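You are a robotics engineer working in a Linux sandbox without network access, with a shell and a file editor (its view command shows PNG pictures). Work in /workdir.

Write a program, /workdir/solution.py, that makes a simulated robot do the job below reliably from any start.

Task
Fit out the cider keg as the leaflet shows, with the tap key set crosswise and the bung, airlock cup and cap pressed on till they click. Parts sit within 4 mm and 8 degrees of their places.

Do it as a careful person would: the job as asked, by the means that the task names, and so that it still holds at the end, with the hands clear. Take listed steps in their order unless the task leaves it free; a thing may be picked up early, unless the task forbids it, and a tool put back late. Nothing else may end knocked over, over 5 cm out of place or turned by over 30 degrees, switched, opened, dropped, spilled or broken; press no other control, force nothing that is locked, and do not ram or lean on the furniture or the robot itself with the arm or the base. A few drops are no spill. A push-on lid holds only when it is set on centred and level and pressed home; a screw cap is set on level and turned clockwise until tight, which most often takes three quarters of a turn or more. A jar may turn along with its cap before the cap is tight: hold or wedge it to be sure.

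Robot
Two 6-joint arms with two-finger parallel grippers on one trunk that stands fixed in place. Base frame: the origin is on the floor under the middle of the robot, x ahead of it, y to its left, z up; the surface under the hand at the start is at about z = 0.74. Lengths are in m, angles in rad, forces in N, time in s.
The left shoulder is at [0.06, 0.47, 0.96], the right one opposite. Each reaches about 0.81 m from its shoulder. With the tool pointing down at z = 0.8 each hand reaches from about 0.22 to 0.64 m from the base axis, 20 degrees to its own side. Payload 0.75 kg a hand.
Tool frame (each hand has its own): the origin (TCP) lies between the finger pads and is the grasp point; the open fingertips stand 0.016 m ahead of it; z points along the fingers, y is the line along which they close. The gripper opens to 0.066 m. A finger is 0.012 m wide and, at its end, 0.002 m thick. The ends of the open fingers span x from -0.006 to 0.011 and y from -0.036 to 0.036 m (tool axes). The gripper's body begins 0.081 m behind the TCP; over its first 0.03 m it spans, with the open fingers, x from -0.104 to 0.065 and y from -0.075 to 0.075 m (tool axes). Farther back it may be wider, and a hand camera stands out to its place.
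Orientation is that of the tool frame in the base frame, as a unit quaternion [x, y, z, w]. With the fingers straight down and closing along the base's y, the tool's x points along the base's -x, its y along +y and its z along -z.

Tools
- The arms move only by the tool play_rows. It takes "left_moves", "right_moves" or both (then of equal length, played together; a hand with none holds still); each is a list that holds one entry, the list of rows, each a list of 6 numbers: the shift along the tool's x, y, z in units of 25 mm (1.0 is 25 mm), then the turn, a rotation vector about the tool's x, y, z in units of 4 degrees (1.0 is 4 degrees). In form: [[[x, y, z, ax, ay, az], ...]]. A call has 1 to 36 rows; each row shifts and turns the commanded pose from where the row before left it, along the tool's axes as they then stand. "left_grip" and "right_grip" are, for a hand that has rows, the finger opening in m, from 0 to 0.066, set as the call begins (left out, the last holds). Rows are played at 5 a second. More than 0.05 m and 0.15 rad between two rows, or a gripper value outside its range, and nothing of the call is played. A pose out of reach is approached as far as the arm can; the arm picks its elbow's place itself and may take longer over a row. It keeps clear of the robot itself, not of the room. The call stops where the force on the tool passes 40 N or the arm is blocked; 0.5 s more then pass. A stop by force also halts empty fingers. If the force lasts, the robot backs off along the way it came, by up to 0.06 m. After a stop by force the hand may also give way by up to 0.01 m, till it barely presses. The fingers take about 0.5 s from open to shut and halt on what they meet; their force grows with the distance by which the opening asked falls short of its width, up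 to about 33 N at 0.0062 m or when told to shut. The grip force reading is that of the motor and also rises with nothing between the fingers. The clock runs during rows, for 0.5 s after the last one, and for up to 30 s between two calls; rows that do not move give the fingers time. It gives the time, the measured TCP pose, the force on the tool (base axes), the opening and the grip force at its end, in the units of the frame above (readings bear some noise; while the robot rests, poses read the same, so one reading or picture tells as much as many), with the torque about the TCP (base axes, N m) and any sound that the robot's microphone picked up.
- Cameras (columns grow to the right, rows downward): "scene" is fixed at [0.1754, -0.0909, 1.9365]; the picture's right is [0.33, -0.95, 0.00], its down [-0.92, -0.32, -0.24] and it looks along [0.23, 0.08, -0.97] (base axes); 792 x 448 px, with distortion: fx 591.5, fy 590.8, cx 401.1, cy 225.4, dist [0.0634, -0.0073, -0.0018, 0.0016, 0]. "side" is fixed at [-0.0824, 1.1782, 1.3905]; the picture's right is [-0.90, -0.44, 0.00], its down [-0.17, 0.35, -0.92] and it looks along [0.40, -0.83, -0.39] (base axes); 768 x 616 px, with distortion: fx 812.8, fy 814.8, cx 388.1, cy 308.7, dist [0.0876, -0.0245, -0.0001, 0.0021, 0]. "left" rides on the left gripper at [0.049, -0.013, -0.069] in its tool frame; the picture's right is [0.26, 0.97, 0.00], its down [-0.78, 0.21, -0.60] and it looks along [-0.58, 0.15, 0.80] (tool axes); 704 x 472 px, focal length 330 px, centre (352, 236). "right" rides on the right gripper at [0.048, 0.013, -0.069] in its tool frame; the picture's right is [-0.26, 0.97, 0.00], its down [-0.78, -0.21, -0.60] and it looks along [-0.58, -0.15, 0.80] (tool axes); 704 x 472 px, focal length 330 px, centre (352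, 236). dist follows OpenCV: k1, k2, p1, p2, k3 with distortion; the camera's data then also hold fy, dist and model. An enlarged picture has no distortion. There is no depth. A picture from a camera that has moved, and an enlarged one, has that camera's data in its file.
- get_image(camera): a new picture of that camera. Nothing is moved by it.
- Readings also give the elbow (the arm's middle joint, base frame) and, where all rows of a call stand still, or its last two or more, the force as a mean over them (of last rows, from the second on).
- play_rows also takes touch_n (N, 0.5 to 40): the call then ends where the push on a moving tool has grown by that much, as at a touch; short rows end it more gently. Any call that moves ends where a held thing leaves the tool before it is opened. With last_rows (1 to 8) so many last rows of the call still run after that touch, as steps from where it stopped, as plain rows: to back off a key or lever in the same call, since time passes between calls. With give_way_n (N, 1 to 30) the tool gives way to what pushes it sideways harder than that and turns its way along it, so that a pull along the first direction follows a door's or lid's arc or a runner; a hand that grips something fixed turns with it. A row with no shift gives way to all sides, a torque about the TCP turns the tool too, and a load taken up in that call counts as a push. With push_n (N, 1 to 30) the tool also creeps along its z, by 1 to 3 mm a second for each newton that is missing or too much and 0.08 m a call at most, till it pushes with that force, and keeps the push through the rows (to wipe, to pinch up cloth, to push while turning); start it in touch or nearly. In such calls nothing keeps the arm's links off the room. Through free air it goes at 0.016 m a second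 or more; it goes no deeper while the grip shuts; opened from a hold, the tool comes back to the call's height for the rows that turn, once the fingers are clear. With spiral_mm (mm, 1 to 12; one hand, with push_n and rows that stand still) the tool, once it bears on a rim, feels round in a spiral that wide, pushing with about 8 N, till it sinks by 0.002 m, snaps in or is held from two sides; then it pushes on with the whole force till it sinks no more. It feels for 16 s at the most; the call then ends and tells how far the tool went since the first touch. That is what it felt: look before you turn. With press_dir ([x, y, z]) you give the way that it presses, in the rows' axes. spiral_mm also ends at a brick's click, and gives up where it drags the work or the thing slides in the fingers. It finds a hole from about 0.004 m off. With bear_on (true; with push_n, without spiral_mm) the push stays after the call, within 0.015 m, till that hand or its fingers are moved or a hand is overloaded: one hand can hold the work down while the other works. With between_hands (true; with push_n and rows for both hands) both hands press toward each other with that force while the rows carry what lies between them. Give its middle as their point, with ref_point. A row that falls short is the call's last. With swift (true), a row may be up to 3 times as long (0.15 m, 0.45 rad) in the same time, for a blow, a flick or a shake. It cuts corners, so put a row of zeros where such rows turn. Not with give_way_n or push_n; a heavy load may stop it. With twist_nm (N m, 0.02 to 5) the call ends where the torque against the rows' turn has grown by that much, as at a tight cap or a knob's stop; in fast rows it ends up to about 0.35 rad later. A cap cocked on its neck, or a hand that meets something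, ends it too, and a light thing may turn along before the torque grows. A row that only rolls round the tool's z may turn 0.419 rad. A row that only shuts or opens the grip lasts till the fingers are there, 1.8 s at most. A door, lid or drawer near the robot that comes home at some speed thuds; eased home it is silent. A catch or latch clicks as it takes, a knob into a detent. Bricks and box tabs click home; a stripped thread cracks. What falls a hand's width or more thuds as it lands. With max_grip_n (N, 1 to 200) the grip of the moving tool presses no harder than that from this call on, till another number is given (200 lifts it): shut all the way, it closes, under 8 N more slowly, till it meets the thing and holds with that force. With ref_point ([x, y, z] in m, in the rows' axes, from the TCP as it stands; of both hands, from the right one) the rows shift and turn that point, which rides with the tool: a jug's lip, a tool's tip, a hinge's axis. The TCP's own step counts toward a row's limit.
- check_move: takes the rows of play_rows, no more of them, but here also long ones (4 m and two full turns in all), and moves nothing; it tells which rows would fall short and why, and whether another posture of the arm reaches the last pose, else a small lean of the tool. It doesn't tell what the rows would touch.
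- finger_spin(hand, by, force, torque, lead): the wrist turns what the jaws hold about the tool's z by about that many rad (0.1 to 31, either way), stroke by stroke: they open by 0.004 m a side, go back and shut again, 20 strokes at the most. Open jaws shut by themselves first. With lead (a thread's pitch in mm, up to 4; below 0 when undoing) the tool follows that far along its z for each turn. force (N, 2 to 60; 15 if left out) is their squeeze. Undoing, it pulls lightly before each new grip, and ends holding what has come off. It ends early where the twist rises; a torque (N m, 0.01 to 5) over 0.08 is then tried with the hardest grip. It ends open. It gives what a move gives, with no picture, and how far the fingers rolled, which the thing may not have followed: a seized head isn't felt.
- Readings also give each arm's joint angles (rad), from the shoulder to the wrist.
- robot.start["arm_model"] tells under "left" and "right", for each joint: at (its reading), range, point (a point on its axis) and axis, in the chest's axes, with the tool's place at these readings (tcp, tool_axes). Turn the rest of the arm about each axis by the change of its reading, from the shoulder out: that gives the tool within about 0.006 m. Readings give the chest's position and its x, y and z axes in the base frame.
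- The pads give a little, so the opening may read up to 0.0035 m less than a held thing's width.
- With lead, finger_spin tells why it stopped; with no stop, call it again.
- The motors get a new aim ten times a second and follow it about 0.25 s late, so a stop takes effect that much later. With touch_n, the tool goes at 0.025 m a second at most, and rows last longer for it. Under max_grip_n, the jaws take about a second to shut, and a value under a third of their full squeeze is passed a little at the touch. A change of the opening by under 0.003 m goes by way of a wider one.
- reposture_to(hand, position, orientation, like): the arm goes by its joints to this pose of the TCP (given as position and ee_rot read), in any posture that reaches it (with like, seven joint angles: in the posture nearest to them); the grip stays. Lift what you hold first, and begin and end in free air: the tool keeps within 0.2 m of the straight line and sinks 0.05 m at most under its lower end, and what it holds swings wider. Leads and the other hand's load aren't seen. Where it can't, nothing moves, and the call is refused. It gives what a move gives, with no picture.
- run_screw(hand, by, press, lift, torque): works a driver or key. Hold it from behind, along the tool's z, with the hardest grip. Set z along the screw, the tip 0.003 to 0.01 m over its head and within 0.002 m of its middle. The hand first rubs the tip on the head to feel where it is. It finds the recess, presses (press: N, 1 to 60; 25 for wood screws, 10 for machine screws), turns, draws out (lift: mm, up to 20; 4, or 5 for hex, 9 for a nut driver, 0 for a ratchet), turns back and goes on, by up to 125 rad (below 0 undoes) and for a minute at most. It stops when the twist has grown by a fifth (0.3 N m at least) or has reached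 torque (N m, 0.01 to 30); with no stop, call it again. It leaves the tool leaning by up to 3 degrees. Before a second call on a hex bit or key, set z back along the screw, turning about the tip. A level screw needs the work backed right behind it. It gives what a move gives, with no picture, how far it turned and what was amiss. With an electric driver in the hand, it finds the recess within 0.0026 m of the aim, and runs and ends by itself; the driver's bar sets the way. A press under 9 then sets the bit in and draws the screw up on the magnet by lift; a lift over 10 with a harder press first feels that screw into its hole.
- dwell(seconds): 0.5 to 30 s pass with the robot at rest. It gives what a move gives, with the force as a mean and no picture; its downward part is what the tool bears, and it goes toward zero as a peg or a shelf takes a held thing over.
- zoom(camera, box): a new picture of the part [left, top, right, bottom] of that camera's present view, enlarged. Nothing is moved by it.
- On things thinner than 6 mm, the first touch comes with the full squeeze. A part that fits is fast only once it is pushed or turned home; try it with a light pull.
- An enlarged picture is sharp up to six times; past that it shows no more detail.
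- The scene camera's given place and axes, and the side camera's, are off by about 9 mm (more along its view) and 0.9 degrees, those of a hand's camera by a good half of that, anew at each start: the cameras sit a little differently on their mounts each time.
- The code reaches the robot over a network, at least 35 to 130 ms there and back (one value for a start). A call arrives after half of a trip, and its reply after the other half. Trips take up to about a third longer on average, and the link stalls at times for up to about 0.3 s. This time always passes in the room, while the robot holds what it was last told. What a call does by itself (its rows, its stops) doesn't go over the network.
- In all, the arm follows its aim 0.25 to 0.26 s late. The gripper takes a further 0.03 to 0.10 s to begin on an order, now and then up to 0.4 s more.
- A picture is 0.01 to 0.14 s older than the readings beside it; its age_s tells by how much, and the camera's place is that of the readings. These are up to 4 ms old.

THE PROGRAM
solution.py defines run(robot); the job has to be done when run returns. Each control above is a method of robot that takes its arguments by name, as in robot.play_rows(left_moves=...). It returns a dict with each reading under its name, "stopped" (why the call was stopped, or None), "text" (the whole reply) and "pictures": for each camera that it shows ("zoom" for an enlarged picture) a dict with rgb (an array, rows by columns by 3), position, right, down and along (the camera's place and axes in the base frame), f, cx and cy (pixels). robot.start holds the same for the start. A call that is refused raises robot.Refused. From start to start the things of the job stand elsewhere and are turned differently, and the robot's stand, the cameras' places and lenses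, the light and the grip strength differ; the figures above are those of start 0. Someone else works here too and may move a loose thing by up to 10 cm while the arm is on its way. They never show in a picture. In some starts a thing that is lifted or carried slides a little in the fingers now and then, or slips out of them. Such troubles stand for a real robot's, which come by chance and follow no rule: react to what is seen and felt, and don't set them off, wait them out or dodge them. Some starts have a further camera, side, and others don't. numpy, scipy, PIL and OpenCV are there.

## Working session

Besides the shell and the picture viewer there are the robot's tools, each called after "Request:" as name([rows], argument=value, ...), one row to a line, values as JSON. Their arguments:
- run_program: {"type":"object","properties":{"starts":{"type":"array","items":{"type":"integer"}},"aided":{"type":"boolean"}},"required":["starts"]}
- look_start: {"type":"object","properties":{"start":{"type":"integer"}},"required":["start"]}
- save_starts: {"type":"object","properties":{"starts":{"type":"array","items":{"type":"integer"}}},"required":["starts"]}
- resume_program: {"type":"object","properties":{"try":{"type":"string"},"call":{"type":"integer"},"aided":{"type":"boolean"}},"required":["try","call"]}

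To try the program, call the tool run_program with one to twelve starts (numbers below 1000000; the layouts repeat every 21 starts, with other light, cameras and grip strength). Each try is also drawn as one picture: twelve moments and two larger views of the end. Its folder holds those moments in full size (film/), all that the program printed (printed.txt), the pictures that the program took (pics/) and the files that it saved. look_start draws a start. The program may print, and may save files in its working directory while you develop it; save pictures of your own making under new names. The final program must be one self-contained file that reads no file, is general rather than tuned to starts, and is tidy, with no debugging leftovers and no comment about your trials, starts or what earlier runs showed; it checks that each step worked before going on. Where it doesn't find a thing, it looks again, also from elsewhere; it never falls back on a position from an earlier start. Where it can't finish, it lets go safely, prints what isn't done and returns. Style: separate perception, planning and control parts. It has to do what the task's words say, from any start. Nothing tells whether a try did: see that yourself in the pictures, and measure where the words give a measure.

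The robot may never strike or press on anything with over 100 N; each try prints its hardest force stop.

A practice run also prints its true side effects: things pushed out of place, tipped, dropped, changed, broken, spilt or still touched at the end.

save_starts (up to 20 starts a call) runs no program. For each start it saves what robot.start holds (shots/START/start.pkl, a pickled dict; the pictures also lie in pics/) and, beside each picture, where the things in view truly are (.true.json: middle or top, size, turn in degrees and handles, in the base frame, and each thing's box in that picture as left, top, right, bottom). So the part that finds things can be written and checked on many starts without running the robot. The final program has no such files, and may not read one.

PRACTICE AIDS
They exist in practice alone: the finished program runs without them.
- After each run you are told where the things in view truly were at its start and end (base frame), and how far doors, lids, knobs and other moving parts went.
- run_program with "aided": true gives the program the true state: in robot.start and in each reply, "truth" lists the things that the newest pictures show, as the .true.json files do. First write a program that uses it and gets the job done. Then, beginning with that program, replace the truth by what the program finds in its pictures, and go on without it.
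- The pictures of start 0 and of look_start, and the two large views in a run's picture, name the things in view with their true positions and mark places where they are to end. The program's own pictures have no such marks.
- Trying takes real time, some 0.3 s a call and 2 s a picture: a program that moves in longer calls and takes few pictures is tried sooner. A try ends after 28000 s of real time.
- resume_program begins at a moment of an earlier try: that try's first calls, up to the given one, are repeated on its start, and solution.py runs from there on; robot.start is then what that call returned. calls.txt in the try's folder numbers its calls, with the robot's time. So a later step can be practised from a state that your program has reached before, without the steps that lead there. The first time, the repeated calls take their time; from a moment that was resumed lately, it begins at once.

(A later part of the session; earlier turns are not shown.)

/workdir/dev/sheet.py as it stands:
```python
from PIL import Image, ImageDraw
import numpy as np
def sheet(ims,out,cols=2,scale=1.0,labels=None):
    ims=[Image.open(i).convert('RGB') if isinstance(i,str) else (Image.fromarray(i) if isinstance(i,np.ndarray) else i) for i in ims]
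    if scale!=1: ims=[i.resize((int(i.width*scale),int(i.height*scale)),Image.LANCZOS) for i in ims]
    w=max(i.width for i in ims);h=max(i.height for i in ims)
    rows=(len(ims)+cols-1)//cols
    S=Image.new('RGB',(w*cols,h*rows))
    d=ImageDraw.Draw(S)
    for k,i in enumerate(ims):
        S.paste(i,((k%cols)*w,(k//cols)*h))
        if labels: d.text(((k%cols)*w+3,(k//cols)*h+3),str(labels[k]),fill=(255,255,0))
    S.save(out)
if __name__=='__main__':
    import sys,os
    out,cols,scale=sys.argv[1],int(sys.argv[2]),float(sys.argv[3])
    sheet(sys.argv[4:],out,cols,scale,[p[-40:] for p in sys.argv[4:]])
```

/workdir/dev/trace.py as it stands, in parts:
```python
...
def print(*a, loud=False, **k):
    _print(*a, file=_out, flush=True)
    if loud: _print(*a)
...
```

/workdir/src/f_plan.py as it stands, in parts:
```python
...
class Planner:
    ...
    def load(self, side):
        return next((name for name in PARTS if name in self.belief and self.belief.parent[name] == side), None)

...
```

```bash
cd /workdir; cat dev/trace.py dev/sim.py dev/dbg.py dev/fake.py dev/ed.py
```

```text
# ---------------------------------------------------------------- dev trace (not in the final file)
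import pickle as _pk, time as _tm, traceback as _tb, copy as _cp
np.set_printoptions(precision=1, suppress=True, linewidth=220)
_out = open('log.txt', 'w'); _print = print
def print(*a, loud=False, **k):
    _print(*a, file=_out, flush=True)
    if loud: _print(*a)
_T = dict(calls=[], meas=[], moves=[], npic=0, truth={})
class _Rob:
    def __init__(s, r): s.r = r; s.start = r.start; s.Refused = r.Refused
    def __getattr__(s, k):
        def f(**a):
            out = getattr(s.r, k)(**a)
            rec = {x: y for x, y in out.items() if x != 'pictures'}
            rec['pictures'] = {c: {x: y for x, y in p.items() if x != 'rgb'} for c, p in out.get('pictures', {}).items()}
            _T['calls'].append((k, a, rec)); _T['npic'] += len(rec['pictures'])
            for t in out.get('truth') or []: _T['truth'][t['name']] = t
            if k == 'play_rows':
                known = ('time', 'left', 'right', 'chest')
                odd = [l for l in out['text'].split('\n') if l.strip() and not l.startswith(known)]
                odd = [l for l in odd if not l.startswith('Played')or out['stopped']]
                if odd: print('   #%d TEXT' % len(_T['calls']), ' | '.join(odd)[:300])
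            return out
        return f
def _n(): return '#%d' % len(_T['calls'])
def _s(v): return '[' + ' '.join('%.1f' % x for x in v) + ']'
def _st(step): return _s(step[:3] / MM) + _s(step[3:] / DEG)
def _wrap(cls, name, before=None, after=None):
    old = getattr(cls, name)
    def new(self, *a, **k):
        c = before(self, *a, **k) if before else None
        out = old(self, *a, **k)
        if after: after(self, c, out, *a, **k)
        return out
    setattr(cls, name, new)
def _view(self, c, out, *a, **k): out.call = len(_T['calls'])
_wrap(Sight, 'view', after=_view)
def _match(self, c, out, view, name, shape, covers, noise):
    fit, prior = out; B = self.belief; e = B[name]
    _T['meas'].append(dict(call=view.call, name=name, cam=self.aligned(view).frame, camera=view.camera, expected=e, frame=fit.frame, score=fit.score, prior=prior,
                           value=dict(B.value), parent=dict(B.parent), joints=dict(B.joints), opening=dict(B.opening)))
    if view.camera != 'scene' or name != 'key' or fit.score > 0.45:
        print('   #%d see %s/%s %.2f n%d d%s sd%s' % (view.call, view.camera[0], name, fit.score, fit.count, _st(step_between(e, fit.frame)), _s(np.sqrt(np.diag(prior))[:3] / MM)))
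_wrap(Sight, 'match', after=_match)
def _search(self, c, out, view, name, *a):
    print('  ', _n(), 'search', view.camera, name, out and _s(apply(self.belief[name], SHAPES[name].middle) / MM) + ' tilt %.0f' % (angle_between(self.belief[name][:3, 2], UP) / DEG))
_wrap(Sight, 'search', after=_search)
def _f0(self, side, *a, **k): return self.belief.joints[side], self.aim[side]
def _f1(self, c, out, side, path, pace, free=True, **k):
    B = self.belief; goal = B.arms[side].tool(path[-1])
    _T['moves'].append(dict(call=len(_T['calls']), side=side, q0=c[0], aim0=c[1], path=path - B.value[side], q=B.joints[side], free=free, pace=pace))
    print('   %s move %s %.0fmm short%s F%s' % (_n(), side[0], np.linalg.norm(goal[:3, 3] - B.arms[side].tool(path[0])[:3, 3]) / MM, _st(step_between(B[side], goal)), _s(self.reply[side + '_contact_force'])))
_wrap(Control, 'follow', _f0, _f1)
def _p0(self, side, *a, **k): return self.belief[side]
def _p1(self, c, out, side, *a, **k):
    print('   %s push %s %s moved%s F%s lead%s' % (_n(), side[0], _s(a[0]) if a else 'relax', _st(step_between(c, self.belief[side])), _s(self.reply[side + '_contact_force']), _s((self.aim[side] - self.belief.joints[side]) * 1e3)))
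_wrap(Control, 'push', _p0, _p1); _wrap(Control, 'relax', _p0, _p1)
_wrap(Control, 'grip', after=lambda self, c, out, side, o, *a: print('   %s grip %s %.0f -> %.1f F%.0f' % (_n(), side[0], o / MM, out / MM, self.reply[side + '_grasp_force'])))
def _gd(c):
    if c.grip is None: return 'o%.0f c%.1f' % (c.opening * 1e3, c.cost)
    G = c.grip.frame; p = G[:3, 3] + G[:3, :3] @ PAD
    return '%s x%.0f z%.0f w%.0f p%.0f o%.0f c%.1f' % (c.side[0].upper(), p[0] * 1e3, p[2] * 1e3, c.grip.width * 1e3, np.arctan2(-G[2, 0] - G[2, 1], -G[2, 2]) / DEG, c.opening * 1e3, c.cost)
for _k in [k for k in vars(Job) if not k.startswith('_') and k not in ('travel', 'approach', 'park', 'look', 'work', 'offset', 'attempt', 'note')]:
    _wrap(Job, _k, lambda self, *a, _k=_k, **k: print(_n(), 't=%.0f' % self.control.reply['time'], _k.upper(), *[_gd(x) if isinstance(x, Choice) else x for x in a if isinstance(x, (str, Choice))]))
def _look(self, c, out, side, name):
    B = self.belief; seat = B[SEATS[name].base] @ SEATS[name].frame; rel = inverse(seat) @ B[name]
    print('      %s in seat: %s tilt %s' % (name, _s(rel[:3, 3] / MM), _s(rel[:2, 2] / DEG)))
_wrap(Job, 'look', after=_look)
Job.note = lambda self, e: print(_n(), 'SETBACK', e, loud=True)
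_run = run
def run(robot):
    t0 = _tm.time(); c0 = _tm.process_time()
    try: _run(_Rob(robot))
    except Exception: print(_n(), _tb.format_exc()[-160:], loud=True); print(_tb.format_exc())
    finally:
        _pk.dump(_T, open('trace.pkl', 'wb')); print('real %.0f s cpu %.0f s calls %d pics %d' % (_tm.time() - t0, _tm.process_time() - c0, len(_T['calls']), _T['npic']), loud=True)
exec(open('/workdir/dev/dbg.py').read()); exec(open('/workdir/dev/fake.py').read())
import traceback
class Ideal(Control):
    def __init__(s,job): s.job=job; s.belief=job.belief; s.clicks=0; s.worst=1; s.n=0
    def follow(s,side,path,pace,free=True,**k):
        s.belief.joints[side]=path[-1]-s.belief.value[side]; s.n+=1
    def push(s,*a,**k): s.clicks+=1
    def relax(s,*a): pass
    def grip(s,side,o,*a):
        s.belief.opening[side]=o if o>0 else s.job._w-1.5*MM; return s.belief.opening[side]
class Blind(Sight):
    def __init__(s,B): s.belief=B
    def view(s,*a): return None
    def measure(s,*a): return True
    def check(s,*a): return True
    def measure_fingers(s,*a): return True
    def confirm(s,*a): return []
def simulate(n,tweak=None):
    R,B,S=solved_world(n); J=Job.__new__(Job); J.belief=B; J.planner=Planner(B); J.sight=Blind(B); J.control=Ideal(J); J.held=None; J.fitted=set(); J.__dict__.update(getattr(Job,'_sim',{}))
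    if tweak: tweak(B)
    row=[]; g=J.grasp
    def grasp(name,c): J._w=c.grip.width; row.append(name[:3]+' '+gdesc(c)); return g(name,c)
    J.grasp=grasp; J.note=lambda e: row.append('!'+str(e)); t=time.time()
    try:
        for side in SIDES: J.calibrate(side)
        for name in PARTS:
            try: J.fit(name)
            except Setback as e:
                row.append('!!'+str(e)); J.held=None; B.put(name,SEATS[name].frame,SEATED,SEATS[name].base)
                for side in SIDES: B.joints[side]=B.arms[side].joints(pose((0.25,0.62*SIDES[side],1.08),leaning(0.6*SIDES[side],0)))
        for side in SIDES: J.park(side)
    except Exception as e: row.append(traceback.format_exc()[-400:])
    print(n,'%.0fs'%(time.time()-t),' | '.join(row),flush=True); return J
if __name__=='__main__':
    for n in eval(sys.argv[1]): simulate(n)
import sys,pickle,glob,time,json
sys.path.insert(0,'/workdir/dev')
from sheet import sheet
for f in sorted(glob.glob('/workdir/src/*.py')): exec(compile(open(f).read(),f,'exec'),globals())
np.set_printoptions(precision=2,suppress=True,linewidth=200)
def draw(view,items,scale=1,gamma=0.8):
    im=(255*(np.clip(view.rgb,0,255)/255.)**gamma).astype(np.uint8)
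    if scale!=1: im=cv2.resize(im,None,fx=scale,fy=scale,interpolation=cv2.INTER_CUBIC)
    for shape,frame,covers,col in items:
        px=view.pixel_size(apply(frame,shape.middle))
        P,_=visible_edges(view,shape,frame,covers,max(4*px/scale,0.0004))
        for u in (view.project(apply(frame,P))+.5)*scale-.5: cv2.circle(im,tuple(int(round(x*16)) for x in u),12,col,-1,cv2.LINE_AA,4)
    return im
def tool_of(r,h): return pose(r[h+'_position'],Rotation.from_quat(r[h+'_ee_rot']).as_matrix())
def keg_true(t):
    a=t['yaw']*DEG; c=np.array(t['centre'])-0.02725*np.array([np.cos(a),np.sin(a),0]); c[2]=0.74
    return pose(c,rot_about(2,a))
NAMES={'keg':'oak keg','key':'tap key','thermometer':'dial thermometer','bell':'airlock bell','bung':'bored bung','cup':'airlock cup','cap':'airlock cap','low block':'low fitting block','tall block':'tall fitting block','leaflet':'leaflet'}
def true_pose(n,t):
    if n=='keg': return keg_true(t)
    R=rot_about(2,t['yaw']*DEG)@rot_about(0,t.get('tilt',0)*DEG)
    return pose(np.array(t['centre'])-R@SHAPES[n].middle,R)
def scene_data(s): return pickle.load(open(glob.glob(f'/workdir/runs/0[01][09]_start{s}/data.pkl')[0],'rb'))
def crop(view,T,shape,half=0.05,size=200,items=None):
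    a,_=view.aimed(apply(T,shape.middle),half,2*half/size); return draw(a,items if items is not None else [(shape,T,[],(0,255,0))],1)
class Run:
    def __init__(s,name):
        s.dir=glob.glob(f'/workdir/runs/*{name}')[-1]; s.T=pickle.load(open(s.dir+'/trace.pkl','rb')); s.n=int(s.dir.split('start')[-1])
    def view(s,call):
        k,a,rec=s.T['calls'][call-1]; c,p=next(iter(rec['pictures'].items()))
        f=glob.glob(f'{s.dir}/pics/{call:03d}_*.png')+glob.glob(f'{s.dir}/pics/{call+1:03d}_*.png')[:0]
        f=s.files()[sum(len(r[2]['pictures']) for r in s.T['calls'][:call-1])]
        v=View.of(dict(p,rgb=cv2.imread(f)[...,::-1])); v.camera=a['camera']; return v
    def files(s): return [f for f in sorted(glob.glob(s.dir+'/pics/*.png'),key=lambda f:int(f.split('/')[-1].split('_')[0])) if not f.split('/')[-1].startswith('000')]
    def meas(s,call,name=None): return [m for m in s.T['meas'] if m['call']==call and name in (None,m['name'])]
    def belief(s,m):
        st=pickle.load(open('/workdir/shots/0/start.pkl','rb')); B=Belief({h:Kinematics(h,st) for h in SIDES})
        for k,v in m['value'].items(): B.put(k,v,spread(MM,DEG),m['parent'][k])
        B.joints,B.opening=dict(m['joints']),dict(m['opening']); return B
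    def pic(s,call,name=None,half=None,size=400,plain=False):
        v=s.view(call); ms=[m for m in s.meas(call) if m['name'] in SHAPES]
        if not ms: return v.rgb.astype(np.uint8)
        v=v.at(ms[-1]['cam']); fix=lambda m:ms[-1]['cam']@inverse(m['cam'])@m['frame']
        items=[] if plain else [(SHAPES[m['name']],fix(m),[],(0,255,0) if m['score']>least_score(m['name']) else (255,0,255)) for m in ms]
        if name is None: return draw(v,items)
        m=[m for m in ms if m['name']==name][-1]
        return crop(v,fix(m),SHAPES[name],half or SHAPES[name].radius*1.2,size,items)
def save(ims,cols=3,f='/tmp/o.png'):
    H=max(i.shape[0] for i in ims); W=max(i.shape[1] for i in ims); rows=-(-len(ims)//cols); out=np.zeros((rows*H,cols*W,3),np.uint8)
    for k,i in enumerate(ims): out[k//cols*H:k//cols*H+i.shape[0],k%cols*W:k%cols*W+i.shape[1]]=i
    cv2.imwrite(f,out[...,::-1])
START0=pickle.load(open('/workdir/shots/0/start.pkl','rb'))
def joint_log(R,side):
    """per play_rows call: integrated command (up to the unknown start), joints, torques"""
    A=Kinematics(side,START0); C=None; out=[]
    for i,(k,a,r) in enumerate(R.T['calls']):
        if k not in('play_rows','dwell'): continue
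        rows=a.get(side+'_moves',[[]])[0]
        if C is None: C=np.eye(4)
        Cs=[]
        for w in rows: w=np.array(w); C=C@pose(w[:3]*0.025,rot(w[3:]*4*DEG)); Cs.append(C)
        q=np.array(r[side+'_joint angles'])[MOVING_JOINTS]
        out.append(dict(call=i+1,C=C,Cs=Cs,q=q,t=r['time'],tau=A.jacobian(q).T@np.r_[r[side+'_contact_force'],r[side+'_moment']],n=len(rows),stopped=r['stopped']))
    return A,out
class FakeScene:
    def __init__(s,n):
        s.D=scene_data(n); s.start=pickle.load(open(f'/workdir/shots/{n}/start.pkl','rb')); o=s.D['out']
        s.src=sorted([o['one'],*o['tiles'],*[v for k,v in o.items() if k not in('one','tiles','full')]],key=lambda p:p['f']); s.n=0
    def zoom(s,camera,box):
        s.n+=1; one=s.src[0]; H,W=one['rgb'].shape[:2]; m=W/(box[2]-box[0])
        p=dict(one,f=one['f']*m,cx=(one['cx']-box[0])*m,cy=(one['cy']-box[1])*m); out=np.zeros((H,W,3),np.float32); v=View.of(p)
        pts=v.eye+v.rays(np.indices((W,H)).T)
        for q in s.src:
            w=View.of(q); u=w.project(pts); ok=w.contains(u,-1); out[ok]=w.sample(u)[ok]
        p['rgb']=out.astype(np.uint8); return dict(pictures=dict(zoom=p))
def fake_world(n):
    R=FakeScene(n); arms={h:Kinematics(h,R.start) for h in SIDES}; B=Belief(arms)
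    for h in SIDES: B.joints[h]=np.array(R.start[h+'_joint angles'])[MOVING_JOINTS]; B.opening[h]=0.066
    S=Sight(R,B)
    for h in SIDES: B.joints[h]=np.array(R.D['r'][h+'_joint angles'])[MOVING_JOINTS]
    return R,B,S
def solved_world(n):
    import os
    R,B,S=fake_world(n); f=f'/tmp/world{n}.pkl'
    if not os.path.exists(f):
        v=S.view('scene')
        for k in ('keg','leaflet','tall block','low block','bung','cap','bell','thermometer','cup'): S.search(v,k)
        T=true_pose('keg',R.D['truth']['oak keg']); off=np.r_[(T[:3,3]-B['keg'][:3,3])[:2],0]
        pickle.dump({k:shifted(B[k],off) for k in SHAPES if k in B},open(f,'wb'))
    for k,T in pickle.load(open(f,'rb')).items():
        t=R.D['truth'].get(NAMES[k])
        if t and k!='leaflet' and t['tilt'] in (0,180): T=true_pose(k,t)
        B.put(k,T,spread(MM,DEG))
    B.put('key',inverse(B['tall block'])@true_pose('key',R.D['truth']['tap key']),spread(MM,DEG),'tall block')
    return R,B,S
def gdesc(c):
    if c.grip is None: return 'NONE'
    G=c.grip.frame; p=G[:3,3]+G[:3,:3]@PAD; pitch=np.arctan2(-G[2,0],-G[2,2])/DEG
    return '%s x%.0f z%.0f w%.0f p%.0f o%.0f c%.1f'%(c.side[0].upper(),p[0]*1e3,p[2]*1e3,c.grip.width*1e3,pitch,c.opening*1e3,c.cost)
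def sub(f,*pairs):
    p='/workdir/'+(f if '/' in f else 'src/'+f); s=open(p).read()
    for a,b in pairs:
        assert s.count(a)==1,(f,s.count(a),a); s=s.replace(a,b)
    open(p,'w').write(s)
def between(f,a,b,new):
    p='/workdir/'+(f if '/' in f else 'src/'+f); s=open(p).read(); i=s.index(a); j=s.index(b,i) if b else len(s)
    open(p,'w').write(s[:i]+new+s[j:])
```

```bash
cd /workdir; ls runs | tail -20; ls runs/016_start0 runs/016_start0/film; ls /tmp/world*.pkl | wc -l; cat shots/0/pics/000_scene.true.json | head -c 3000; tail -60 runs/016_start0/log.txt | cut -c1-220
```

```text
009_start9
010_start12
010_start13
010_start14
010_start15
010_start16
010_start17
010_start18
010_start19
010_start20
011_start0
012_start0
013_start0
014_start0
015_start0
015_start2
015_start3
016_start0
016_start3
016_start7
runs/016_start0:
calls.txt
film
film.png
log.txt
pics
printed.txt
solution.py
trace.pkl

runs/016_start0/film:
00_0s.png
01_23s.png
02_56s.png
03_79s.png
04_99s.png
05_126s.png
06_148s.png
07_192s.png
08_226s.png
09_272s.png
10_340s.png
11_397s.png
21
{"time_s": 0.0, "things": [{"name": "oak keg", "centre": [0.424, 0.105, 0.831], "size": [0.255, 0.156, 0.183], "yaw": -160.0, "tilt": 0, "foot_top_z": [0.74, 0.923], "box": [308, 140, 389, 282]}, {"name": "tap key", "centre": [0.545, 0.334, 0.811], "size": [0.044, 0.021, 0.046], "yaw": -112.0, "tilt": 0, "foot_top_z": [0.788, 0.834], "box": [253, 115, 273, 133]}, {"name": "dial thermometer", "centre": [0.291, 0.416, 0.778], "size": [0.04, 0.04, 0.076], "yaw": -178.0, "tilt": 180, "foot_top_z": [0.74, 0.816], "box": [175, 226, 198, 246]}, {"name": "airlock bell", "centre": [0.446, -0.281, 0.763], "size": [0.022, 0.022, 0.045], "yaw": 42.0, "tilt": 0, "foot_top_z": [0.74, 0.785], "box": [528, 265, 544, 280]}, {"name":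 "bored bung", "centre": [0.403, 0.336, 0.755], "size": [0.036, 0.036, 0.03], "yaw": -109.0, "tilt": 0, "foot_top_z": [0.74, 0.77], "box": [233, 188, 253, 206]}, {"name": "airlock cup", "centre": [0.323, -0.269, 0.779], "size": [0.036, 0.036, 0.079], "yaw": -42.0, "tilt": 0, "foot_top_z": [0.74, 0.819], "box": [510, 318, 527, 336]}, {"name": "airlock cap", "centre": [0.434, -0.351, 0.753], "size": [0.042, 0.042, 0.027], "yaw": -129.0, "tilt": 0, "foot_top_z": [0.74, 0.767], "box": [555, 279, 579, 302]}, {"name": "low fitting block", "centre": [0.54, -0.2, 0.754], "size": [0.07, 0.07, 0.028], "yaw": -90.0, "tilt": 0, "foot_top_z": [0.74, 0.768], "box": [487, 196, 531, 241]}, {"name": "tall fitting block", "centre": [0.557, 0.364, 0.776], "size": [0.13, 0.08, 0.072], "yaw": -112.0, "tilt": 0, "foot_top_z": [0.74, 0.812], "box": [216, 85, 295, 163]}]}#266 t=372 INSERT bung o58 c0.5
   #267 TEXT stops so far: 5, the hardest at 49 N
   #267 move l 547mm short[0.2 -3.6 6.7][-0.6 -1.2 -0.4] F[-7.8 9.8 -4.3]
   #268 see l/keg 0.89 n56 d[-0.1 -0.1 0.2][-0.0 -0.1 -0.0] sd[1.0 1.0 0.7]
   #268 see l/bung 0.84 n98 d[0.5 -0.2 -0.1][-0.3 -0.9 0.0] sd[2.3 1.0 2.0]
      bung in seat: [-0.1 -2.3 121.3] tilt [-0.2 0.3]
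   #269 TEXT stops so far: 5, the hardest at 49 N
   #269 move l 49mm short[0.0 2.4 -1.4][0.3 0.2 0.2] F[0.9 -1.3 3.1]
   #270 see l/keg 0.88 n88 d[-0.1 0.0 0.0][-0.0 -0.1 -0.0] sd[0.7 0.6 0.6]
   #270 see l/bung 0.81 n98 d[-0.0 0.0 -0.0][0.0 0.1 -0.0] sd[2.3 1.0 2.0]
      bung in seat: [1.3 3.1 74.5] tilt [0.0 -0.4]
   #271 TEXT stops so far: 5, the hardest at 49 N
   #271 move l 38mm short[-0.8 1.5 0.8][0.2 0.1 0.5] F[0.1 -0.9 3.6]
   #272 see l/keg 0.85 n110 d[0.1 0.2 -0.3][-0.0 0.0 0.1] sd[0.6 0.5 0.6]
   #272 see l/bung 0.82 n98 d[-0.0 0.1 0.0][0.1 0.0 -0.0] sd[2.3 1.0 2.0]
      bung in seat: [0.3 2.1 37.6] tilt [0.1 -0.2]
   #273 TEXT stops so far: 5, the hardest at 49 N
   #273 move l 17mm short[-2.0 -0.3 -1.9][0.1 0.1 -0.4] F[0.4 -0.5 2.3]
   #274 TEXT stops so far: 5, the hardest at 49 N
   #274 move l 3mm short[1.1 1.5 2.0][-0.0 -0.2 0.1] F[3.2 -2.7 3.0]
   #275 TEXT stops so far: 5, the hardest at 49 N
   #275 move l 3mm short[0.9 -0.2 3.1][-0.4 -0.2 0.1] F[3.9 -5.9 -3.2]
   #276 TEXT stops so far: 5, the hardest at 49 N
   #276 move l 3mm short[0.1 -0.1 0.3][0.0 0.0 0.0] F[0.6 -2.1 -4.2]
   #277 TEXT stops so far: 5, the hardest at 49 N
   #277 move l 12mm short[-1.2 -0.3 -2.4][0.3 0.4 -0.6] F[0.5 -0.1 3.9]
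   #278 see l/keg 0.85 n115 d[0.2 0.1 -0.1][0.0 0.0 -0.0] sd[0.6 0.5 0.5]
   #278 see l/bung 0.83 n83 d[-0.1 -0.0 0.0][-0.1 0.1 -0.0] sd[2.3 1.0 2.0]
      bung in seat: [-0.5 0.6 11.4] tilt [0.1 -0.4]
   #279 TEXT stops so far: 5, the hardest at 49 N
   #279 move l 11mm short[-1.2 -0.8 -2.1][-0.1 0.3 -0.3] F[0.7 -0.6 4.7]
   #280 TEXT heard: snap | stops so far: 5, the hardest at 49 N
   #280 push l [-0.0 -0.0 -8.0] moved[-0.9 -0.3 -1.6][-0.0 0.3 -0.1] F[1.1 2.3 14.3] lead[0.0 54.6 18.4 18.8 19.4 3.6]
   #281 TEXT stops so far: 5, the hardest at 49 N
   #281 push l [-0.0 -0.0 -14.0] moved[-0.1 0.2 0.0][-0.0 0.2 -0.2] F[5.0 -2.2 26.3] lead[2.0 85.4 30.1 33.6 30.2 8.2]
   #282 TEXT stops so far: 5, the hardest at 49 N
   #282 push l [-0.0 -0.0 -20.0] moved[0.2 -0.3 0.9][-0.2 0.3 -0.3] F[4.6 0.7 33.4] lead[3.0 114.3 42.8 43.3 42.1 12.6]
   #283 TEXT heard: pop | stops so far: 6, the hardest at 49 N | stopped in row 3 (left hand): the force on the tool passed its limit at 48 N (the readings are from after the stop); the commanded pose is now the measured
#283 SETBACK the left arm was stopped: stopped in row 3 (left hand): the force on the tool passed its limit at 48 N (the readings are from after the stop); the commanded pose is now the measured one
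#283 tempt(self.fit, name)
    ~~~~~~~~~~~~^^^^^^^^^^^^^^^^
  File "solution.py", line 1656, in attempt
    raise Setback("it failed")
<run_path>.Setback: it failed

Traceback (most recent call last):
  File "solution.py", line 1747, in run
    try: _run(_Rob(robot))
         ~~~~^^^^^^^^^^^^^
  File "solution.py", line 1672, in run
    Job(robot).work()
    ~~~~~~~~~~~~~~~^^
  File "solution.py", line 1666, in work
    self.attempt(self.fit, name)
    ~~~~~~~~~~~~^^^^^^^^^^^^^^^^
  File "solution.py", line 1656, in attempt
    raise Setback("it failed")
<run_path>.Setback: it failed

real 425 s cpu 24 s calls 283 pics 122
```

View /workdir/start0/pics/000_side.png

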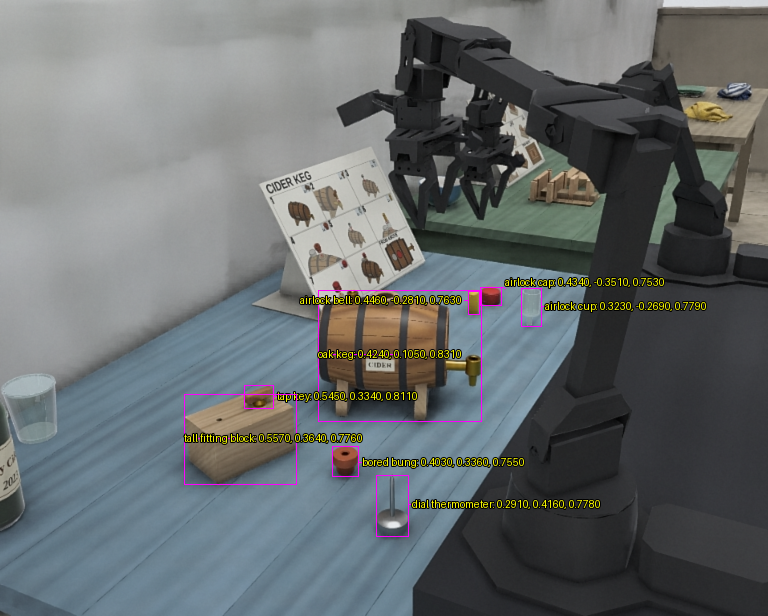

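```bash
cd /workdir; cat > /tmp/a.py <<'E'
import pickle,glob
for d in sorted(glob.glob('/workdir/runs/01[3-6]_start*')):
    try: T=pickle.load(open(d+'/trace.pkl','rb'))
    except Exception as e: continue
    print(d[-11:],[(i+1,k[:4],r['heard']) for i,(k,a,r) in enumerate(T['calls']) if r.get('heard')])
print({k:sorted(r) for k,a,r in T['calls']})
E
python /tmp/a.py; grep -h "in seat" runs/016_start*/log.txt | head -50 | cut -c1-80 | paste - - 
```

```text
/013_start0 []
/014_start0 []
/015_start0 []
/015_start2 []
/015_start3 []
/016_start0 [(143, 'play', 'snap'), (146, 'play', 'pop'), (171, 'play', 'snap'), (172, 'play', 'pop'), (195, 'play', 'snap'), (198, 'play', 'pop'), (224, 'play', 'snap'), (227, 'play', 'pop'), (251, 'play', 'snap'), (253, 'play', 'pop'), (280, 'play', 'snap'), (283, 'play', 'pop')]
/016_start3 [(137, 'play', 'snap'), (142, 'play', 'pop'), (166, 'play', 'snap'), (170, 'play', 'pop')]
/016_start7 [(154, 'play', 'snap'), (157, 'play', 'pop'), (206, 'play', 'snap'), (207, 'play', 'pop'), (208, 'play', 'snap'), (210, 'play', 'pop'), (233, 'play', 'snap'), (237, 'play', 'pop'), (261, 'play', 'snap'), (262, 'play', 'pop'), (289, 'play', 'snap'), (290, 'play', 'pop')]
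{'play_rows': ['chest axes', 'chest position', 'heard', "left joints allow a turn about the tool's z of", 'left_contact_force', 'left_ee_rot', 'left_elbow', 'left_finger_gap', 'left_grasp_force', 'left_joint angles', 'left_moment', 'left_position', 'pictures', 'right_contact_force', 'right_ee_rot', 'right_elbow', 'right_finger_gap', 'right_grasp_force', 'right_joint angles', 'right_moment', 'right_position', 'stopped', 'stopped in row 2 (left hand)', 'stops so far', 'text', 'time'], 'zoom': ['6.00 times; it has an f, cx and cy of its own', 'pictures', 'stopped', 'text'], 'get_image': ['pictures', 'stopped', 'taken', 'text']}
      key in seat: [-1.3 3.0 131.4] tilt [-0.1 -2.2]	      key in seat: [-0.2 0.7 76.6] tilt [0.1 0.5]
      key in seat: [0.4 1.9 47.3] tilt [-0.2 -0.2]	      key in seat: [0.7 1.6 20.5] tilt [-0.5 -2.7]
      key in seat: [0.4 2.4 5.7] tilt [-1.0 -0.9]	      key in seat: [0.1 0.3 -1.9] tilt [-0.1 0.8]
      thermometer in seat: [-0.1 0.2 137.5] tilt [0.0 -0.1]	      thermometer in seat: [0.5 1.5 109.0] tilt [-0.1 -0.6]
      thermometer in seat: [0.4 -1.1 82.3] tilt [-0.3 0.1]	      thermometer in seat: [1.4 -0.0 53.8] tilt [-0.7 -0.7]
      thermometer in seat: [0.9 2.2 0.0] tilt [-0.7 -1.9]	      thermometer in seat: [-0.0 0.1 0.7] tilt [0.2 0.2]
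      bung in seat: [2.7 -0.7 124.4] tilt [-0.1 0.6]	      bung in seat: [-1.7 -0.2 71.8] tilt [-0.0 0.3]
      bung in seat: [-0.2 0.9 36.5] tilt [0.3 -0.1]	      bung in seat: [0.2 0.7 11.0] tilt [-0.1 0.0]
      bung in seat: [-1.1 0.0 127.1] tilt [2.2 0.8]	      bung in seat: [-2.5 1.9 71.8] tilt [0.5 0.7]
      bung in seat: [-2.1 -0.5 36.7] tilt [0.1 0.1]	      bung in seat: [0.6 0.2 9.6] tilt [-0.1 0.1]
      bung in seat: [1.8 -0.4 119.8] tilt [-0.8 0.9]	      bung in seat: [-1.2 0.8 73.7] tilt [0.0 -0.3]
      bung in seat: [-1.0 0.7 37.4] tilt [0.0 -0.0]	      bung in seat: [0.2 -0.2 11.2] tilt [0.0 0.0]
      bung in seat: [-2.5 -2.4 119.1] tilt [-0.6 0.8]	      bung in seat: [-0.6 1.6 72.5] tilt [-0.1 -0.2]
      bung in seat: [0.3 0.8 37.7] tilt [-0.1 -0.1]	      bung in seat: [-0.7 2.0 13.9] tilt [0.5 -0.4]
      bung in seat: [-0.5 2.2 119.0] tilt [-0.5 0.0]	      bung in seat: [0.5 0.2 72.2] tilt [-0.0 0.1]
      bung in seat: [0.5 -0.4 38.1] tilt [0.0 -0.1]	      bung in seat: [0.6 -0.1 9.5] tilt [0.0 0.2]
      bung in seat: [-0.1 -2.3 121.3] tilt [-0.2 0.3]	      bung in seat: [1.3 3.1 74.5] tilt [0.0 -0.4]
      bung in seat: [0.3 2.1 37.6] tilt [0.1 -0.2]	      bung in seat: [-0.5 0.6 11.4] tilt [0.1 -0.4]
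      key in seat: [-2.3 3.2 138.5] tilt [1.1 -1.5]	      key in seat: [0.2 -1.9 79.7] tilt [-0.1 2.2]
      key in seat: [0.6 1.0 43.4] tilt [0.2 -0.0]	      key in seat: [-0.1 3.3 18.9] tilt [-0.1 -5.1]
      key in seat: [-0.0 2.9 7.9] tilt [-0.4 -2.3]	      key in seat: [-0.0 0.2 -0.9] tilt [-0.1 0.7]
      thermometer in seat: [2.3 0.9 167.9] tilt [0.3 -0.3]	      thermometer in seat: [0.0 0.3 116.2] tilt [-0.4 0.1]
      thermometer in seat: [1.6 1.1 79.7] tilt [-0.3 0.5]	      thermometer in seat: [1.7 -0.7 56.8] tilt [-0.1 0.6]
      thermometer in seat: [1.6 -3.4 -0.7] tilt [-1.3 2.0]	      thermometer in seat: [-0.0 -0.1 -1.1] tilt [-0.2 0.1]
      bung in seat: [1.0 -0.6 121.8] tilt [-0.7 0.0]	      bung in seat: [-0.9 -1.0 75.1] tilt [0.0 0.2]
```

```bash
cd /workdir; grep -hE "^ *#(169|170|171|172|173|251|252|253) " runs/016_start0/log.txt | cut -c1-200; echo; grep -hE "^ *#(205|206|207|208|209|210|261|262|289|290) " runs/016_start7/log.txt | cut -c1-200; echo;  grep -hE "^ *#(13[6-9]|14[0-2]) " runs/016_start3/log.txt | cut -c1-200
```

```text
   #169 TEXT stops so far: 1, the hardest at 49 N
   #169 move l 10mm short[-0.3 0.0 -1.4][0.4 0.4 0.1] F[-0.7 -1.5 6.8]
   #170 TEXT stops so far: 1, the hardest at 49 N
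   #170 push l [-0.0 -0.0 -8.0] moved[0.4 0.7 -1.2][0.2 0.2 -0.4] F[1.3 -0.7 20.8] lead[3.0 54.6 19.6 18.8 20.4 12.3]
   #171 TEXT heard: snap | stops so far: 1, the hardest at 49 N
   #171 push l [-0.0 -0.0 -14.0] moved[0.4 0.7 0.8][-0.1 0.1 -0.3] F[2.4 -2.3 30.1] lead[4.0 87.5 29.3 30.9 34.1 12.9]
   #172 TEXT heard: pop | stops so far: 2, the hardest at 49 N | stopped in row 5 (left hand): the force on the tool passed its limit at 46 N (the readings are from after the stop); the commanded pose
#172 SETBACK the left arm was stopped: stopped in row 5 (left hand): the force on the tool passed its limit at 46 N (the readings are from after the stop); the commanded pose is now the measured one
#172 t=261 RECOVER
   #173 TEXT stops so far: 2, the hardest at 49 N
   #173 grip r 66 -> 65.5 F0
   #251 TEXT heard: snap | stops so far: 4, the hardest at 49 N
   #251 push l [-0.0 -0.0 -8.0] moved[-0.0 1.1 -0.4][0.1 0.2 0.1] F[-0.8 3.5 17.1] lead[2.0 56.6 19.4 21.8 15.5 1.6]
   #252 TEXT stops so far: 4, the hardest at 49 N
   #252 push l [-0.0 -0.0 -14.0] moved[-0.0 -0.5 -0.1][-0.1 0.3 -0.2] F[2.9 0.5 28.4] lead[2.0 83.4 33.1 30.4 29.3 10.3]
   #253 TEXT heard: pop | stops so far: 5, the hardest at 49 N | stopped in row 5 (left hand): the force on the tool passed its limit at 45 N (the readings are from after the stop); the commanded pose
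#253 SETBACK the left arm was stopped: stopped in row 5 (left hand): the force on the tool passed its limit at 45 N (the readings are from after the stop); the commanded pose is now the measured one
#253 t=361 RECOVER

   #205 see l/keg 0.78 n123 d[-0.1 -0.1 0.3][-0.1 -0.0 0.1] sd[0.5 0.5 0.5]
   #205 see l/bung 0.74 n76 d[-0.1 0.2 0.2][0.0 -0.0 -0.0] sd[1.2 2.2 2.0]
   #206 TEXT heard: snap | stops so far: 2, the hardest at 46 N
   #206 move l 11mm short[-1.6 0.6 -2.2][0.1 0.2 -0.0] F[-0.1 0.9 10.5]
   #207 TEXT heard: pop | stops so far: 2, the hardest at 46 N
   #207 push l [-0.0 -0.0 -8.0] moved[-0.9 0.1 -0.8][0.0 0.2 0.4] F[-1.6 1.4 15.4] lead[-2.0 58.8 18.0 -3.0 23.3 -11.7]
   #208 TEXT heard: snap | stops so far: 2, the hardest at 46 N
   #208 push l [-0.0 -0.0 -14.0] moved[-0.0 0.0 -0.6][0.1 0.1 -0.0] F[-0.8 -0.7 27.4] lead[0.0 87.4 32.1 -8.6 36.2 0.2]
   #209 TEXT stops so far: 2, the hardest at 46 N
   #209 push l [-0.0 -0.0 -20.0] moved[0.0 0.4 0.3][0.1 0.1 0.2] F[3.6 -9.7 37.7] lead[0.0 119.9 42.2 -9.4 49.8 -3.7]
   #210 TEXT heard: pop | stops so far: 3, the hardest at 47 N | stopped in row 5 (left hand): the force on the tool passed its limit at 47 N (the readings are from after the stop); the commanded pose
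#210 SETBACK the left arm was stopped: stopped in row 5 (left hand): the force on the tool passed its limit at 47 N (the readings are from after the stop); the commanded pose is now the measured one
#210 t=313 RECOVER
   #261 TEXT heard: snap | stops so far: 4, the hardest at 47 N
   #261 push l [-0.0 -0.0 -20.0] moved[-0.5 -0.5 0.6][0.0 -0.0 0.0] F[1.6 -2.6 36.5] lead[-2.0 119.9 42.0 -9.2 51.2 -4.1]
   #262 TEXT heard: pop | stops so far: 5, the hardest at 47 N | stopped in row 2 (left hand): the force on the tool passed its limit at 44 N (the readings are from after the stop); the commanded pose
#262 SETBACK the left arm was stopped: stopped in row 2 (left hand): the force on the tool passed its limit at 44 N (the readings are from after the stop); the commanded pose is now the measured one
#262 t=380 RECOVER
   #289 TEXT heard: snap | stops so far: 5, the hardest at 47 N
   #289 push l [-0.0 -0.0 -20.0] moved[-0.4 -0.1 -0.9][0.2 0.1 0.3] F[3.4 -1.9 37.3] lead[-2.0 117.9 41.1 -4.1 51.6 -9.0]
   #290 TEXT heard: pop | stops so far: 6, the hardest at 47 N | stopped in row 2 (left hand): the force on the tool passed its limit at 46 N (the readings are from after the stop); the commanded pose
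#290 SETBACK the left arm was stopped: stopped in row 2 (left hand): the force on the tool passed its limit at 46 N (the readings are from after the stop); the commanded pose is now the measured one
#290 tempt(self.fit, name)

   #136 see l/keg 0.75 n129 d[0.7 -0.2 -0.4][0.1 -0.0 -0.3] sd[0.5 0.6 0.5]
   #136 see l/bung 0.74 n82 d[-0.1 0.1 0.1][0.0 -0.1 0.0] sd[1.4 2.1 2.0]
   #137 TEXT heard: snap
   #137 move l 10mm short[-0.2 -0.1 -1.2][-0.1 0.0 -0.2] F[0.0 -0.5 12.3]
   #138 push l [-0.0 -0.0 -8.0] moved[0.2 1.0 -0.4][0.2 0.2 -0.0] F[-1.5 1.7 12.4] lead[2.0 59.6 20.1 -6.5 19.3 3.9]
   #139 push l [-0.0 -0.0 -14.0] moved[0.0 0.5 -1.3][0.3 0.0 -0.1] F[0.6 0.0 23.6] lead[0.0 88.8 30.2 -3.2 36.9 0.8]
   #140 TEXT stops so far: 1, the hardest at 41 N | stopped in row 5 (left hand): the force on the tool passed its limit at 41 N (the readings are from after the stop); the commanded pose is now the m
#140 SETBACK the left arm was stopped: stopped in row 5 (left hand): the force on the tool passed its limit at 41 N (the readings are from after the stop); the commanded pose is now the measured one
#140 t=225 RECOVER
   #141 TEXT stops so far: 1, the hardest at 41 N
   #141 grip r 66 -> 66.0 F0
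   #142 TEXT heard: pop | stops so far: 1, the hardest at 41 N
   #142 move l 30mm short[0.6 0.1 5.8][-0.4 -0.2 -0.1] F[-0.6 1.4 -6.2]
```

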